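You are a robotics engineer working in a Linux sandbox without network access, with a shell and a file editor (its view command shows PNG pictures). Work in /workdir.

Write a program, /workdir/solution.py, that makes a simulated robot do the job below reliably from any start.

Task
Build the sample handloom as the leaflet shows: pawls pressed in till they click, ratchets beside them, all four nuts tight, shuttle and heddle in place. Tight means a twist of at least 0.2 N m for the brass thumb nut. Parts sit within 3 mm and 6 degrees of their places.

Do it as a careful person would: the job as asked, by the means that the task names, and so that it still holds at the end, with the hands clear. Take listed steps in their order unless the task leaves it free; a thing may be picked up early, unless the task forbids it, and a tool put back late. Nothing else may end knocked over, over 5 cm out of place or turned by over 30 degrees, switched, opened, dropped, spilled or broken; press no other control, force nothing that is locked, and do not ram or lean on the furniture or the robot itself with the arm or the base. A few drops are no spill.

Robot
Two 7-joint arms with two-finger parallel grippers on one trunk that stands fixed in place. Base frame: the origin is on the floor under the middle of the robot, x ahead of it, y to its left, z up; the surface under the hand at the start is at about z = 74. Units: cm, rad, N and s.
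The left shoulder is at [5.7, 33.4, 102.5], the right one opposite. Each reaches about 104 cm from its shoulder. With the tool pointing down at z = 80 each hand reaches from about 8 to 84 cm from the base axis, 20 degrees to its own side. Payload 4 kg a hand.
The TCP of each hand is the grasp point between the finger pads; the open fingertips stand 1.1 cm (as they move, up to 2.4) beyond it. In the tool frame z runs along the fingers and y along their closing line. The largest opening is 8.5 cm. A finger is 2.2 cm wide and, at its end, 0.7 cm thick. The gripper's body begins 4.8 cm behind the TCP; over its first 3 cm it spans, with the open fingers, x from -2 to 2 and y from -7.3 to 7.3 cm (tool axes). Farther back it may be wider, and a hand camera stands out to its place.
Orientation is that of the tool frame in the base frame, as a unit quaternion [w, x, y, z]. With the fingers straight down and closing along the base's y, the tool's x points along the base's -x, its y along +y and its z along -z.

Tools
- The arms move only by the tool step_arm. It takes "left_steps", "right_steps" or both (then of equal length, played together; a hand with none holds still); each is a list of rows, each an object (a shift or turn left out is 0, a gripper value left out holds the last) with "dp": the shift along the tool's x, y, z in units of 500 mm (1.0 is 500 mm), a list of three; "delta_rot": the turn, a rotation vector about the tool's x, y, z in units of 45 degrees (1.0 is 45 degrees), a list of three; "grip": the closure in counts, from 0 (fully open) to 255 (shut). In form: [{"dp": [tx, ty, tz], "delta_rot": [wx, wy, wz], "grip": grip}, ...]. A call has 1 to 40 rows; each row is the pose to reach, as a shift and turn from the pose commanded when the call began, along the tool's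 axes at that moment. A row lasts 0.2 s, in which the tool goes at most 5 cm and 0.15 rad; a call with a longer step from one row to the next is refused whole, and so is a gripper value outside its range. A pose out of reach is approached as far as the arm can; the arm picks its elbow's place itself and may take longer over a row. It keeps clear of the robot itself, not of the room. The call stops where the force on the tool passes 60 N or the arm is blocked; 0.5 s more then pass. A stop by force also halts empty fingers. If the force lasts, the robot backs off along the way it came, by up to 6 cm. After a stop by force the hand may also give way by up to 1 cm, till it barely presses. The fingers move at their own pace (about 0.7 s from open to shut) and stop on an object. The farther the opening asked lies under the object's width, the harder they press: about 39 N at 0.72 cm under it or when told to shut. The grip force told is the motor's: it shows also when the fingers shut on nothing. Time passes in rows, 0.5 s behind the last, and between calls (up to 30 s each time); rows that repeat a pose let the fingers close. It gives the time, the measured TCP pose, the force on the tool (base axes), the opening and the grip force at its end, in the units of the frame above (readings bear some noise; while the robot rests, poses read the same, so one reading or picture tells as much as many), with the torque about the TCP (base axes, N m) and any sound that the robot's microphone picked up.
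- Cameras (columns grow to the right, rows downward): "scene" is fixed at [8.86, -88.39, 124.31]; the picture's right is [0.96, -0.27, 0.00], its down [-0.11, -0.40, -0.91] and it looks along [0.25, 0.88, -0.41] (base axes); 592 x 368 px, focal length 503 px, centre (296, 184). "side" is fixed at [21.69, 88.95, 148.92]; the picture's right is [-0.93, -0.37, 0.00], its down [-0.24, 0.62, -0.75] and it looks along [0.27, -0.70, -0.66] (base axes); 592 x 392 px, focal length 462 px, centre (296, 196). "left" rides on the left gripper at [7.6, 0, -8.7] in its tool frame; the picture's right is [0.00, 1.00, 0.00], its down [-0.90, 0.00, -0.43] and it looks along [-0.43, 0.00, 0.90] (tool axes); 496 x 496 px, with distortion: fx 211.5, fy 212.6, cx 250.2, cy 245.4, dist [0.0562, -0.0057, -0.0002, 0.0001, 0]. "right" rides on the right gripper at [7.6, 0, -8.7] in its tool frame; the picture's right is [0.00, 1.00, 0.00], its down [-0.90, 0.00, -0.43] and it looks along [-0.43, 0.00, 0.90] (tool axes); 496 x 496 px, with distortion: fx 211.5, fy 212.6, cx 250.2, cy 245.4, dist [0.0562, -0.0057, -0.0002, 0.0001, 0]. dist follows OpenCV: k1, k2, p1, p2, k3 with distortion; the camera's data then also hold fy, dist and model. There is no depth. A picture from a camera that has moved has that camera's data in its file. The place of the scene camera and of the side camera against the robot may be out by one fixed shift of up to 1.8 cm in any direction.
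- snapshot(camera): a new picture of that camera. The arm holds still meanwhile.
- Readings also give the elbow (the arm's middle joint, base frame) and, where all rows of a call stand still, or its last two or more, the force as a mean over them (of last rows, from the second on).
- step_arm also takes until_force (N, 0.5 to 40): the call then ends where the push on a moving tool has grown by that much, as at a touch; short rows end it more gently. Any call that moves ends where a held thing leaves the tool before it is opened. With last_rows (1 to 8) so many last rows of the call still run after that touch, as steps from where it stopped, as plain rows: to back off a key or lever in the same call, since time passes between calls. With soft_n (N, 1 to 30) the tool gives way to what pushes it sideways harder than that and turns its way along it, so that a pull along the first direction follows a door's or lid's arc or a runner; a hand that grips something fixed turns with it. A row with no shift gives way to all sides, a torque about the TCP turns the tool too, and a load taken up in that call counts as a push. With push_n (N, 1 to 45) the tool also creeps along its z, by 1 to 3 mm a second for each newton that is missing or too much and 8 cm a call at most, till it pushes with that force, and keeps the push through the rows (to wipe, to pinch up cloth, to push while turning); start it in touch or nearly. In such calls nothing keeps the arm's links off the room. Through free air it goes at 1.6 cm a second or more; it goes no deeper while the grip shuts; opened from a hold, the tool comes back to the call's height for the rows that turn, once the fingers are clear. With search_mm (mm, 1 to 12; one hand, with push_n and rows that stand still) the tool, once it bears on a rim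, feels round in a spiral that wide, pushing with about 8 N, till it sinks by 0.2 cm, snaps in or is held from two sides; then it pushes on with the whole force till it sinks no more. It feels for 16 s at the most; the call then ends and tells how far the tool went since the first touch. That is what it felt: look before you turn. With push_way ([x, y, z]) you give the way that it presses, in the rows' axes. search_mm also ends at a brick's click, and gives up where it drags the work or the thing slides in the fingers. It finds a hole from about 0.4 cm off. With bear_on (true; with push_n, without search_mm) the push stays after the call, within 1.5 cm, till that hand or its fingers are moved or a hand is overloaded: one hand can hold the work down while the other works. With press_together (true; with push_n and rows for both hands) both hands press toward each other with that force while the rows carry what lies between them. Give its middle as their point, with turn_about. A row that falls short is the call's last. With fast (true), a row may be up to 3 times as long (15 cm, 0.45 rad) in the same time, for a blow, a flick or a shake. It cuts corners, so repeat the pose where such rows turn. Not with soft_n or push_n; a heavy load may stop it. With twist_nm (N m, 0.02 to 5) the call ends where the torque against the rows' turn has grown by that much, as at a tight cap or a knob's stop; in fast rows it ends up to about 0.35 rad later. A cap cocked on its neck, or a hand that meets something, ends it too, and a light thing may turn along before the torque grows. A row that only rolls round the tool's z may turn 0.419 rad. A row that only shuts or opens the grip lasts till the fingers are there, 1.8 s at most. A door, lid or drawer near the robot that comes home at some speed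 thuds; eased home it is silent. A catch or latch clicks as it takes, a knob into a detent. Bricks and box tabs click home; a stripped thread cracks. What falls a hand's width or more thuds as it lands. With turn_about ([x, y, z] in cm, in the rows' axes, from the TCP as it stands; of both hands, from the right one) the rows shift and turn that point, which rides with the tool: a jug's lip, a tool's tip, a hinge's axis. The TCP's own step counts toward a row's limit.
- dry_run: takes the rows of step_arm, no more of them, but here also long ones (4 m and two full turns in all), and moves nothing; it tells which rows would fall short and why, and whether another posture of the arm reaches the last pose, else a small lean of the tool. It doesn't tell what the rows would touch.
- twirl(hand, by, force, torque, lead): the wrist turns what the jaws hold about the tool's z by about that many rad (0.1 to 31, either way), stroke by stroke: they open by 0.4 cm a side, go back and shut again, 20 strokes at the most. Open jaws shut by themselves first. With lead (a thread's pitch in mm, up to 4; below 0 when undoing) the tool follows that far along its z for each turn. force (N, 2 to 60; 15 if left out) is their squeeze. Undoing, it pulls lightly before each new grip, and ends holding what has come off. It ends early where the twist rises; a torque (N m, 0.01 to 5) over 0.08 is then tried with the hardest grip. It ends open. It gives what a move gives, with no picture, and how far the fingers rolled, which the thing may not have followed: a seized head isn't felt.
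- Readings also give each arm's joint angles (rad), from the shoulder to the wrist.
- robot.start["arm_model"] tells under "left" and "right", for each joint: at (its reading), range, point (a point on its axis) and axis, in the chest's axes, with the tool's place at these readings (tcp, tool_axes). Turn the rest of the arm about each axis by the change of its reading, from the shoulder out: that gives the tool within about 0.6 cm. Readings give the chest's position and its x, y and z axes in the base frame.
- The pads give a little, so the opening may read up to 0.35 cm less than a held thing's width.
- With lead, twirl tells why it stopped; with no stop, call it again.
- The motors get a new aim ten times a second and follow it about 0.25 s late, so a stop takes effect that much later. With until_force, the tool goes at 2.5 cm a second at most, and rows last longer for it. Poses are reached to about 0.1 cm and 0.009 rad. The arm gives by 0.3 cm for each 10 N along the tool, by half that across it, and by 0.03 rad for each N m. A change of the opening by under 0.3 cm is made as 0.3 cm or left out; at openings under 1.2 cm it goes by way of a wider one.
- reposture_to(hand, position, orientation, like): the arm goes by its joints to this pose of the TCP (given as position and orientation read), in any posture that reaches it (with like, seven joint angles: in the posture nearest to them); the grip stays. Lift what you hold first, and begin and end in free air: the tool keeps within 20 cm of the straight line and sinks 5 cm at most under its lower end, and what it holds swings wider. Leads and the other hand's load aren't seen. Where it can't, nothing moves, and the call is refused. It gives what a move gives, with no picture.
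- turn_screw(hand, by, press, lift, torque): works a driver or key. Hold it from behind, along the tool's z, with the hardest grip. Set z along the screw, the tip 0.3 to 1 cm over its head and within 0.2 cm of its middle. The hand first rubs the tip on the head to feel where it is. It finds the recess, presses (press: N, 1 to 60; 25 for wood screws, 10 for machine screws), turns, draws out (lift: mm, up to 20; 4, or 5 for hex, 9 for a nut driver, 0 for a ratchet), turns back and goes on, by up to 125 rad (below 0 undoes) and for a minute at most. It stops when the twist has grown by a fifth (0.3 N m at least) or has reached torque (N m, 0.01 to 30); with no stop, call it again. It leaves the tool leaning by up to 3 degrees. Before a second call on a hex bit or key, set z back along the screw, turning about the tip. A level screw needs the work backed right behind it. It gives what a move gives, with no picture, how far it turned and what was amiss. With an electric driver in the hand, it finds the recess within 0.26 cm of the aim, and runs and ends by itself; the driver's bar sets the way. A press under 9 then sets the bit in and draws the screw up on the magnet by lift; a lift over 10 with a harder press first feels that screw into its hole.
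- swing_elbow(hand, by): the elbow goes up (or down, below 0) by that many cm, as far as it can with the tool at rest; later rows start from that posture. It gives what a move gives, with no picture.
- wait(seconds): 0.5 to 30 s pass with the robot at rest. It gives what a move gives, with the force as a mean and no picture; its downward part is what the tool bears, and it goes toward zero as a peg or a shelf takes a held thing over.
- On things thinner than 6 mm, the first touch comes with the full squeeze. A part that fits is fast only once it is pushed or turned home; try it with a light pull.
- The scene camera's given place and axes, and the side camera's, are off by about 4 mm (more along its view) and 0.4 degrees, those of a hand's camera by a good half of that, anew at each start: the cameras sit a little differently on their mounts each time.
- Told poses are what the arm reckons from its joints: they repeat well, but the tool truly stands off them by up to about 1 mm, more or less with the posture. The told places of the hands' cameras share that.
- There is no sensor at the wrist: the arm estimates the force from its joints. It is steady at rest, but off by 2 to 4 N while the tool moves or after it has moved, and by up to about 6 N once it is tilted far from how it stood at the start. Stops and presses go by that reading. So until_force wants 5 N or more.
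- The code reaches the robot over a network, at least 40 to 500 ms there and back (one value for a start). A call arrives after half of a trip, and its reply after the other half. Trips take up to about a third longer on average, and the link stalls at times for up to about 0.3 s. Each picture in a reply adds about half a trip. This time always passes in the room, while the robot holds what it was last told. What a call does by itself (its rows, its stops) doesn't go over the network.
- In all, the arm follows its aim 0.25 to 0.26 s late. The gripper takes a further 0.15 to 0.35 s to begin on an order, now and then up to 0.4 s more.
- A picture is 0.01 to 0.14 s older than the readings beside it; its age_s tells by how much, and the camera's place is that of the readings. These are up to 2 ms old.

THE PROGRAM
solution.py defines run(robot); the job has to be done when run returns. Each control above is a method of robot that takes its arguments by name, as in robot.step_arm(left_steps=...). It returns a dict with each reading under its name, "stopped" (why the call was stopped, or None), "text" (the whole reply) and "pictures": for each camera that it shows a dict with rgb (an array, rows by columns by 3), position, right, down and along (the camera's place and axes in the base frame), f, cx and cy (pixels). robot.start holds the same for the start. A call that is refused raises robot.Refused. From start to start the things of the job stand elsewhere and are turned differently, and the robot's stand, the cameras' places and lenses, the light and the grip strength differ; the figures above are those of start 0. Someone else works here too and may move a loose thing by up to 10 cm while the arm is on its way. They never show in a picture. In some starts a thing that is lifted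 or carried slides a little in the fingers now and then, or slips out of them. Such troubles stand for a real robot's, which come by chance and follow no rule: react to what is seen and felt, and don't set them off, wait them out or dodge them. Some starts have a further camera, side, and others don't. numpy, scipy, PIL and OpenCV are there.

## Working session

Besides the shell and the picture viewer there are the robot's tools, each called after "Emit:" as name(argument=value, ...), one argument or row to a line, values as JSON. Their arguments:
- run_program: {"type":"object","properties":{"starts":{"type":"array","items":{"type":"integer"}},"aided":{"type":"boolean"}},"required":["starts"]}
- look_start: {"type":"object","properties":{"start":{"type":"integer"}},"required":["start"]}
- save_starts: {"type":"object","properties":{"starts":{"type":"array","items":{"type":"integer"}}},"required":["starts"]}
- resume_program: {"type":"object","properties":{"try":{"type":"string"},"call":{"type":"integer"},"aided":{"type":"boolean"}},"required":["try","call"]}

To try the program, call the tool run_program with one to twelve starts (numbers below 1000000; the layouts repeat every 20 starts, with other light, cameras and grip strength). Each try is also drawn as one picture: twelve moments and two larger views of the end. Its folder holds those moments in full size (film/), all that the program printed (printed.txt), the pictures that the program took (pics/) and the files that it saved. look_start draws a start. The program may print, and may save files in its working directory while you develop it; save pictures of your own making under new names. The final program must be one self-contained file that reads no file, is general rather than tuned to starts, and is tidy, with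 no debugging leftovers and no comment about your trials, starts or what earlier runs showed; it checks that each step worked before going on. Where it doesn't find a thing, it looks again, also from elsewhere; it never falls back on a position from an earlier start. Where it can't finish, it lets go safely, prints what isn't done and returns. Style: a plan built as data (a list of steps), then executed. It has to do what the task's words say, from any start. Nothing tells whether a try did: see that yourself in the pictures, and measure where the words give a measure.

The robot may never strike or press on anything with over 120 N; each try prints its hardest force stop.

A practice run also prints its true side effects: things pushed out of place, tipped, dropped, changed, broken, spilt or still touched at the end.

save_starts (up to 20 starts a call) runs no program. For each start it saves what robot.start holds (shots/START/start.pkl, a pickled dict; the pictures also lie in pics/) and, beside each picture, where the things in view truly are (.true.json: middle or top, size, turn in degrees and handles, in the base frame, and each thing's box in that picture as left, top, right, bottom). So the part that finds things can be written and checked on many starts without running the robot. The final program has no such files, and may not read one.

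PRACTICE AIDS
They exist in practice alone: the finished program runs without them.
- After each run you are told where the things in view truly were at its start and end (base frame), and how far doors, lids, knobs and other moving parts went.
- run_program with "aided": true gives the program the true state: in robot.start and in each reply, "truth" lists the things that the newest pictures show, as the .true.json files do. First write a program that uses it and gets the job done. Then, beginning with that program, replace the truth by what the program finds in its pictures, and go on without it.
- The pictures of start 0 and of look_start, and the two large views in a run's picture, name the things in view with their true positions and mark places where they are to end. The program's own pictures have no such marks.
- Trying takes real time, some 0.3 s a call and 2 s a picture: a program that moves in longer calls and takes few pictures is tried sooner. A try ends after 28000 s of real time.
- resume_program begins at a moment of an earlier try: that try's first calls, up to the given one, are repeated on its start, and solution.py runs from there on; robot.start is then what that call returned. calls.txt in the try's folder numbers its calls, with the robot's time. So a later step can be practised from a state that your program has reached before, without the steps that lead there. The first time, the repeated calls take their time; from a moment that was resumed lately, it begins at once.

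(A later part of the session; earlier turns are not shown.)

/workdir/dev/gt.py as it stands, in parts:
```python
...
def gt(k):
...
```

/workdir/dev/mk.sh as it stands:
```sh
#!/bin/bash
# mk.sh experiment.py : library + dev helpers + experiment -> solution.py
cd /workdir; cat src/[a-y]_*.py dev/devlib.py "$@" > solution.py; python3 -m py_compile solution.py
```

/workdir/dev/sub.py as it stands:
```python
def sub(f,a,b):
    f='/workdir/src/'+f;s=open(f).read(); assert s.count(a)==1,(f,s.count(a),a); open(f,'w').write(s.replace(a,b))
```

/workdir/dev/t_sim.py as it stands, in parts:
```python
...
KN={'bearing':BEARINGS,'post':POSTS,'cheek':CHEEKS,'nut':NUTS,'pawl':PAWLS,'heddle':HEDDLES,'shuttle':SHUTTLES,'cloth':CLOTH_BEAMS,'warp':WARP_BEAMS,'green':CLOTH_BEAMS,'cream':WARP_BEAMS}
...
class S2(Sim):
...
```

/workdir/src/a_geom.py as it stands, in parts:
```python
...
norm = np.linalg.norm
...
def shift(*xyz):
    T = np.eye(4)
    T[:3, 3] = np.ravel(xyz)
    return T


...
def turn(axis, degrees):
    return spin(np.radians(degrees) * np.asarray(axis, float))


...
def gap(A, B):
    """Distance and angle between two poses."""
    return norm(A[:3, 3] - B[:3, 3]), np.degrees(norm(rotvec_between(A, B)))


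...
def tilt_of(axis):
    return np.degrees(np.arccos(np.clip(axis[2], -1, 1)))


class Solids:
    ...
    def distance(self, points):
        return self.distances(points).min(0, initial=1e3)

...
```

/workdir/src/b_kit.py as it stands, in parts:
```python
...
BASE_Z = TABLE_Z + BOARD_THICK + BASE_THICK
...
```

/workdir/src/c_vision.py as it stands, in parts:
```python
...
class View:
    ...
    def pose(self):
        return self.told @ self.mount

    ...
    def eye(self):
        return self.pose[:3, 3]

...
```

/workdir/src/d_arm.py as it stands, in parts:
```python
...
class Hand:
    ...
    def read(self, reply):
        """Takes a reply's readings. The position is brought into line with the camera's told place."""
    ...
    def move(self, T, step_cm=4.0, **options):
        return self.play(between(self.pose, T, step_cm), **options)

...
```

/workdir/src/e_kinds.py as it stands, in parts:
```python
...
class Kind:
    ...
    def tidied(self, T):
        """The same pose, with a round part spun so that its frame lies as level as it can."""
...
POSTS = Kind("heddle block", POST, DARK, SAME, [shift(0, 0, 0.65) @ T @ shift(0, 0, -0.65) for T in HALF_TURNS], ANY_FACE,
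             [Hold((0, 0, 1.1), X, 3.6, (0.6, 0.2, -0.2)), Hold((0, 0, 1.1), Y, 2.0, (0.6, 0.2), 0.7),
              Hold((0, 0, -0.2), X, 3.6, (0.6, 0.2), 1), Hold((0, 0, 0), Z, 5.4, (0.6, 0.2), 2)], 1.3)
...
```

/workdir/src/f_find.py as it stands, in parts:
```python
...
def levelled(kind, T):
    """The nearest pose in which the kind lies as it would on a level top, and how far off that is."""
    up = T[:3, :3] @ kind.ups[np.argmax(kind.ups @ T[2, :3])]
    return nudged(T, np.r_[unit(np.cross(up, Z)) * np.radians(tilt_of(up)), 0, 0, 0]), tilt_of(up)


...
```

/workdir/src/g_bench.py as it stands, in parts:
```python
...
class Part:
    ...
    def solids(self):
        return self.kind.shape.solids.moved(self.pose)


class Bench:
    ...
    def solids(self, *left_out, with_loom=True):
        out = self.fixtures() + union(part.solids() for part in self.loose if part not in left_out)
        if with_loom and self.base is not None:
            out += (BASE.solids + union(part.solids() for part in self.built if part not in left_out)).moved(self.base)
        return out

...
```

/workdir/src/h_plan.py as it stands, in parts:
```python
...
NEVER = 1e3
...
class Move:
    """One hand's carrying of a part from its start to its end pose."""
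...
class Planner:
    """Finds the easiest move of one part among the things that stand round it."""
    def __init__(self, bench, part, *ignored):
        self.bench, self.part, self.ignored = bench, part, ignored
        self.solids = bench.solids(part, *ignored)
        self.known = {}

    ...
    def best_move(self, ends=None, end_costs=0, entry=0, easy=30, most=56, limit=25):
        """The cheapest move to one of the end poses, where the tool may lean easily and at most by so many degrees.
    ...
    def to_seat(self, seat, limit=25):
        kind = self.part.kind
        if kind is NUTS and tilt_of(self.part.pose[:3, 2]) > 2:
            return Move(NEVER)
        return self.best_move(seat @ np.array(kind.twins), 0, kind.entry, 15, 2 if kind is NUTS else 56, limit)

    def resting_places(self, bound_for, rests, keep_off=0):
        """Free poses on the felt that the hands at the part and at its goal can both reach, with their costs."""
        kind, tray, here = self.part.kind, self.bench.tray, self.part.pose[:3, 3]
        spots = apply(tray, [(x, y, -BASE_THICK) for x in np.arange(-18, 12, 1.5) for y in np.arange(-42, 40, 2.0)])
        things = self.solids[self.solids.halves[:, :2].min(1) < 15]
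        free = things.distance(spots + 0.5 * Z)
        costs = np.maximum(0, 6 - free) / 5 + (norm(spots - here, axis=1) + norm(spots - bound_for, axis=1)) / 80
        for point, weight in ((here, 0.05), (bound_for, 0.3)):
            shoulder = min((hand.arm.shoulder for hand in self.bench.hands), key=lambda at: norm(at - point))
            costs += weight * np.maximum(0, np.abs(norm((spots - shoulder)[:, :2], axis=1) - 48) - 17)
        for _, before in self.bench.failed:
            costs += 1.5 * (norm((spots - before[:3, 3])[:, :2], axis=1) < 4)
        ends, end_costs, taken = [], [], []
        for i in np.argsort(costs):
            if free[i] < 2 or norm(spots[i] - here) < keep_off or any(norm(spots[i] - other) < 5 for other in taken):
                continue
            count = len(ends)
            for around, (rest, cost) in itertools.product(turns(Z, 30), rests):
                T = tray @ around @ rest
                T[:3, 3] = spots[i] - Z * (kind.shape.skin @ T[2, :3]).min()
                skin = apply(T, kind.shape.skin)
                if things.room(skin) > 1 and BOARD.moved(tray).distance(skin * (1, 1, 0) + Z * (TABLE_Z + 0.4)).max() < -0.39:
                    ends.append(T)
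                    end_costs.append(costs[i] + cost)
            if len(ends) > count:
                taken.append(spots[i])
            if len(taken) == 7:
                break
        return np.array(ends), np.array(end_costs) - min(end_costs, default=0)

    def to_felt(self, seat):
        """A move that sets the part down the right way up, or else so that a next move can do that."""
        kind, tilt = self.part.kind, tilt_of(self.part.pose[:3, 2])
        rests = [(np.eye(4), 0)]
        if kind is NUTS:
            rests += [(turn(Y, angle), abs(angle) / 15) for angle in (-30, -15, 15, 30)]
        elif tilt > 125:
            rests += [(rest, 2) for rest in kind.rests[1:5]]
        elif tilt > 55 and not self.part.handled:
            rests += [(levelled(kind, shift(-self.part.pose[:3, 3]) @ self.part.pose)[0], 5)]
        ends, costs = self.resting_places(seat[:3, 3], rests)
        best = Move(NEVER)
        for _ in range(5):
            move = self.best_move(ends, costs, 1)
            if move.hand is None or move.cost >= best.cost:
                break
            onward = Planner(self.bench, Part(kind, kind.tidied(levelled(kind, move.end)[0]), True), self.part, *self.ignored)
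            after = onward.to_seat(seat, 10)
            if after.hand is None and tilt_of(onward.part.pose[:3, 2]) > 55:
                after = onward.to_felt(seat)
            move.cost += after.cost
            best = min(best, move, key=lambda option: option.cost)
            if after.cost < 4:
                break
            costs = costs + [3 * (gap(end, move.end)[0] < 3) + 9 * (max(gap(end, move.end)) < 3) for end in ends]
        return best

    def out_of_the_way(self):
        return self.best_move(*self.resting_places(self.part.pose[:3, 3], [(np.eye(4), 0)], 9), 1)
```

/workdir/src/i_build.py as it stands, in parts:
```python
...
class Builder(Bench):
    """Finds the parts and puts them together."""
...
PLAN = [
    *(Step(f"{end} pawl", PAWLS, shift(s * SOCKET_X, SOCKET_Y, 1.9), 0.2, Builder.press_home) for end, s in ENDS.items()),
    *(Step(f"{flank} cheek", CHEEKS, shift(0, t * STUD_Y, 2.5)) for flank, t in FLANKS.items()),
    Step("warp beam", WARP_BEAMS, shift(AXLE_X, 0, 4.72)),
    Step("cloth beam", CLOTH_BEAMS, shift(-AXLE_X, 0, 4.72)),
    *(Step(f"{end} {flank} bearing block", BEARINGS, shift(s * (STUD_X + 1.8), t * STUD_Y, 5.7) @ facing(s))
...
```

```bash
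cd /workdir; python3 - <<'EOF'
exec(open('dev/sub.py').read())
sub('h_plan.py',"""        costs = np.maximum(0, 6 - free) / 5 + (norm(spots - here, axis=1) + norm(spots - bound_for, axis=1)) / 80
""","""        costs = np.maximum(0, 5 - free) / 5 + np.maximum(0, 12 - things.distance(spots + 7 * Z)) / 8
        costs += (norm(spots - here, axis=1) + norm(spots - bound_for, axis=1)) / 120
""")
sub('h_plan.py',"norm(spots[i] - other) < 5 for","norm(spots[i] - other) < 6 for")
sub('h_plan.py',"if len(taken) == 7:","if len(taken) == 9:")
sub('h_plan.py',"for _ in range(5):\n            move","for _ in range(8):\n            move")
sub('h_plan.py',"""            if after.cost < 4:
                break
            costs = costs + [3 * (gap(end, move.end)[0] < 3) + 9 * (max(gap(end, move.end)) < 3) for end in ends]
""","""            if after.cost < 4 + 4 * (after.end is not None and gap(after.end, seat)[0] > 1):
                break
            near, alike = (np.array([gap(end, move.end) for end in ends]) < (3, 40)).T
            costs = costs + 1.5 * near + 1.5 * alike + 9 * (near & alike)
""")
sub('h_plan.py',"""        best = Move(NEVER)
        for _ in range(8)""","""        best = Move(NEVER)
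        for _ in range(8)""")
EOF
export OMP_NUM_THREADS=1; timeout 400 python3 dev/t_sim.py 5 19 0 > /tmp/a.txt 2>&1 & timeout 400 python3 dev/t_sim.py 12 18 15 > /tmp/b.txt 2>&1; wait; cat /tmp/a.txt /tmp/b.txt | cut -c1-400
```

```text
5 [64.5  2.3] t1450 cpu34 {'rep': 0, 'pic': 127, 'short': 0} bp:R0.2 fp:R0.1 lc:L0.1 rc:L3.5 wb:L2.2 cb:R0.5 blbb:L0.5 flbb:L0.5 brbb:L3.4 frbb:L3.1 bln:R*3.2 bln:L0.3 fln:R0.6 brn:R0.8 frn:R0.4 lhb:L1.8 rhb:L*18.6 rhb:L*17.5 rhb:R0.2 s:R0.5 h:L0.5 []
19 [44.5 -2.7] t1420 cpu27 {'rep': 5, 'pic': 122, 'short': 7} bp:L0.5 fp:R0.5 lc:R0.1 rc:R1.8 wb:R0.5 cb:R0.5 blbb:L0.8 flbb:L1.4 brbb:L2.9 frbb:L2.4 bln:R0.0 fln:R0.4 brn:R1.2 frn:R1.5 lhb:L0.2 rhb:L*17.4 rhb:R8.5 s:R0.5 h:L0.5 ['shuttle: the right arm finds no way']
0 [44.5  7.3] t1389 cpu28 {'rep': 1, 'pic': 121, 'short': 0} bp:R0.1 fp:R0.1 lc:R0.4 rc:L1.8 wb:L0.5 cb:L0.5 blbb:L2.0 flbb:L2.7 brbb:L3.1 frbb:L8.0 bln:R0.4 fln:R0.1 brn:R0.6 frn:R2.7 lhb:L2.2 rhb:L*17.2 rhb:R8.6 s:R0.5 h:L0.5 []
12 [59.5  2.3] t1463 cpu31 {'rep': 1, 'pic': 127, 'short': 0} bp:R0.1 fp:R0.1 lc:L0.1 rc:L1.8 wb:L1.2 cb:R0.5 blbb:L0.4 flbb:L0.8 brbb:R2.3 frbb:L3.1 bln:R*2.9 bln:L0.1 fln:R0.1 brn:R0.1 frn:R2.2 lhb:L0.1 rhb:L*21.3 rhb:L*21.6 rhb:L0.4 s:R0.5 h:L0.5 []
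18 [59.5 -2.7] t1628 cpu85 {'rep': 0, 'pic': 149, 'short': 0} bp:R0.1 fp:R0.1 lc:L0.1 rc:R2.9 wb:R0.9 cb:R0.5 blbb:L0.4 flbb:L0.7 brbb:L5.8 frbb:L3.9 bln:R*2.9 bln:L0.0 fln:R0.0 brn:R0.1 frn:R0.1 lhb:L0.1 ['right heddle block: no hand can take the heddle block as it lies', 'right heddle block: no hand can take the heddle block as it lies', 'right heddle block: no hand can take the heddle block as 
15 [64.5 12.3] t1477 cpu24 {'rep': 1, 'pic': 129, 'short': 0} shift[-2.7  2.5] 70.6 bp:L0.8 fp:L0.1 lc:L0.1 rc:L1.8 wb:L0.8 cb:R0.5 blbb:L0.5 flbb:L0.7 brbb:L2.5 frbb:L5.2 bln:R*2.9 bln:L0.0 fln:R*3.0 fln:L0.0 brn:R*3.5 brn:L0.7 frn:R0.1 lhb:L1.8 rhb:L3.9 s:R1.3 h:L0.5 []
```

```bash
cd /workdir; cat > /tmp/t1.py <<'EOF'
exec(open('/workdir/dev/t_sim.py').read().split("V='-v'")[0])
for k in (18,):
    R=S2(k);G=gt(k)
    C=np.mean([T[:3,3] for n,_,T,_ in G if n=='pawl'],0)+(17,9.8,0);B=shift(C[0],C[1],BASE_Z)
    b=Builder(R);b.base=B;b.tray=B.copy();b.built=[Part(s.kind,s.seat) for s in PLAN[:15]]
    b.loose=[Part(KN[n],T@turn(X,90) if n=='post' else T) for n,_,T,tl in G if n in('heddle','shuttle') or n=='post' and tl>60]
    p=[p for p in b.loose if p.kind is POSTS][0];pl=Planner(b,p);seat=B@PLAN[15].seat
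    e,c=pl.resting_places(seat[:3,3],[(levelled(POSTS,shift(-p.pose[:3,3])@p.pose)[0],0)])
    last=None
    for T,cc in zip(e,c):
        if last is None or norm(T[:3,3]-last)>1: last=T[:3,3];print('\n',last.round(1),round(cc,1),end=': ')
        m=pl.best_move(T[None],0,1);on=Planner(b,Part(POSTS,T,True),p);a=on.to_seat(seat);e2,c2=on.resting_places(seat[:3,3],[(np.eye(4),0)]);f=on.best_move(e2,c2,1)
        print('%d:%.0f/%.0f/%.0f'%(np.degrees(np.arctan2(T[1,2],T[0,2])),m.cost,a.cost,f.cost),end=' ')
EOF
OMP_NUM_THREADS=1 python3 /tmp/t1.py
```

```text
 [59.5 -2.7 75.8] 0.0: -64:2/25/25 -34:2/25/25 -4:2/25/25 25:2/25/25 55:2/25/25 86:2/25/25 116:3/25/25 146:3/25/25 175:3/25/25 -154:2/25/25 -124:2/25/25 -94:2/25/25 
 [41.5 17.3 75.8] 0.1: -64:2/25/25 86:2/25/25 -94:2/12/8 
 [41.5  3.3 75.8] 0.4: -64:2/25/25 86:2/12/8 -94:2/12/8 
 [41.5 -2.7 75.8] 0.4: -64:2/25/25 86:2/25/25 -94:2/12/9 
 [41.5 11.3 75.8] 0.5: -64:2/25/25 86:3/25/5 -94:2/12/8 
 [47.5 17.3 75.8] 0.6: -64:2/25/25 -34:2/25/25 -4:2/25/25 25:2/25/25 55:2/25/25 86:3/25/25 116:3/25/25 146:3/25/25 175:2/25/25 -154:2/8/5 -124:3/25/25 -94:2/25/25 
 [ 53.5 -28.7  75.8] 0.7: -64:2/9/5 -34:3/9/5 -4:3/25/25 25:25/25/25 55:25/25/25 86:25/25/25 116:25/25/25 146:25/25/25 175:5/13/9 -154:4/9/6 -124:3/9/5 -94:4/9/5 
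 [ 58.  -24.7  75.8] 0.8: -64:2/9/5 -34:2/12/9 -4:3/25/25 25:25/25/25 55:25/25/25 86:25/25/25 116:25/25/25 146:25/25/25 175:5/25/25 -154:4/9/6 -124:4/9/5 -94:4/9/5 
 [ 49.  -24.7  75.8] 1.0: -64:2/9/5 -34:7/9/5 -4:7/9/5 25:3/25/25 55:4/25/25 86:4/25/25 116:4/25/25 146:7/25/25 175:7/25/25 -154:4/25/25 -124:3/9/6 -94:2/9/5 
```

```bash
cd /workdir; python3 - <<'EOF'
s=open('src/h_plan.py').read()
a=s.index("        ends, costs = self.resting_places(seat[:3, 3], rests)\n");b=s.index("    def out_of_the_way")
s=s[:a]+'''        ends, costs = self.resting_places(seat[:3, 3], rests)
        best = Move(NEVER)
        for tried in range(60):
            move = self.best_move(ends, costs, 1)
            if move.hand is None or move.cost >= best.cost or tried > 5 and best.hand is not None:
                break
            then = Planner(self.bench, Part(kind, kind.tidied(levelled(kind, move.end)[0])), self.part)
            onward = then.to_seat(seat, 14)
            if onward.hand is None and tilt_of(then.part.pose[:3, 2]) > 55:
                onward = then.best_move(*then.resting_places(seat[:3, 3], rests[:1]), 1)
                onward.cost += 5
            if onward.hand is not None:
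                move.cost += onward.cost
                best = min(best, move, key=lambda option: option.cost)
            costs = costs + [NEVER * np.allclose(end, move.end) for end in ends]
        return best

'''+s[b:]
s=s.replace("""        self.bench, self.part, self.ignored = bench, part, ignored
        self.solids = bench.solids(part, *ignored)
""","""        self.bench, self.part, self.solids = bench, part, bench.solids(part, *ignored)
""")
open('src/h_plan.py','w').write(s)
EOF
export OMP_NUM_THREADS=1; timeout 400 python3 dev/t_sim.py 5 19  > /tmp/a.txt 2>&1 & timeout 400 python3 dev/t_sim.py 12 18  > /tmp/b.txt 2>&1; wait; cat /tmp/a.txt /tmp/b.txt | cut -c1-400; dev/mk.sh dev/log.py
```

```text
5 [64.5  2.3] t1451 cpu31 {'rep': 0, 'pic': 127, 'short': 0} bp:R0.2 fp:R0.1 lc:L0.1 rc:L3.5 wb:L2.2 cb:R0.5 blbb:L0.5 flbb:L0.5 brbb:L3.4 frbb:L3.1 bln:R*3.2 bln:L0.3 fln:R0.6 brn:R0.8 frn:R0.4 lhb:L1.8 rhb:L*21.6 rhb:L*17.4 rhb:R0.1 s:R0.5 h:L0.5 []
19 [44.5 -2.7] t1425 cpu26 {'rep': 5, 'pic': 122, 'short': 7} bp:L0.5 fp:R0.5 lc:R0.1 rc:R1.8 wb:R0.5 cb:R0.5 blbb:L0.8 flbb:L1.4 brbb:L2.9 frbb:L2.4 bln:R0.0 fln:R0.4 brn:R1.2 frn:R1.5 lhb:L0.2 rhb:L*19.0 rhb:R10.4 s:R0.5 h:L0.5 ['shuttle: the right arm finds no way']
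12 [59.5  2.3] t1458 cpu24 {'rep': 0, 'pic': 127, 'short': 0} bp:R0.1 fp:R0.1 lc:L0.1 rc:L1.8 wb:L1.2 cb:R0.5 blbb:L0.4 flbb:L0.8 brbb:R2.3 frbb:L3.1 bln:R*2.9 bln:L0.1 fln:R0.1 brn:R0.1 frn:R2.2 lhb:L0.1 rhb:L*24.4 rhb:L*21.6 rhb:L0.2 s:R0.5 h:L0.5 []
18 [59.5 -2.7] t1430 cpu33 {'rep': 1, 'pic': 123, 'short': 0} bp:R0.1 fp:R0.1 lc:L0.1 rc:R2.9 wb:R0.9 cb:R0.5 blbb:L0.4 flbb:L0.7 brbb:L5.8 frbb:L3.9 bln:R*2.9 bln:L0.0 fln:R0.0 brn:R0.1 frn:R0.1 lhb:L0.1 rhb:L*21.5 rhb:R11.6 s:R0.5 h:L0.5 []
```

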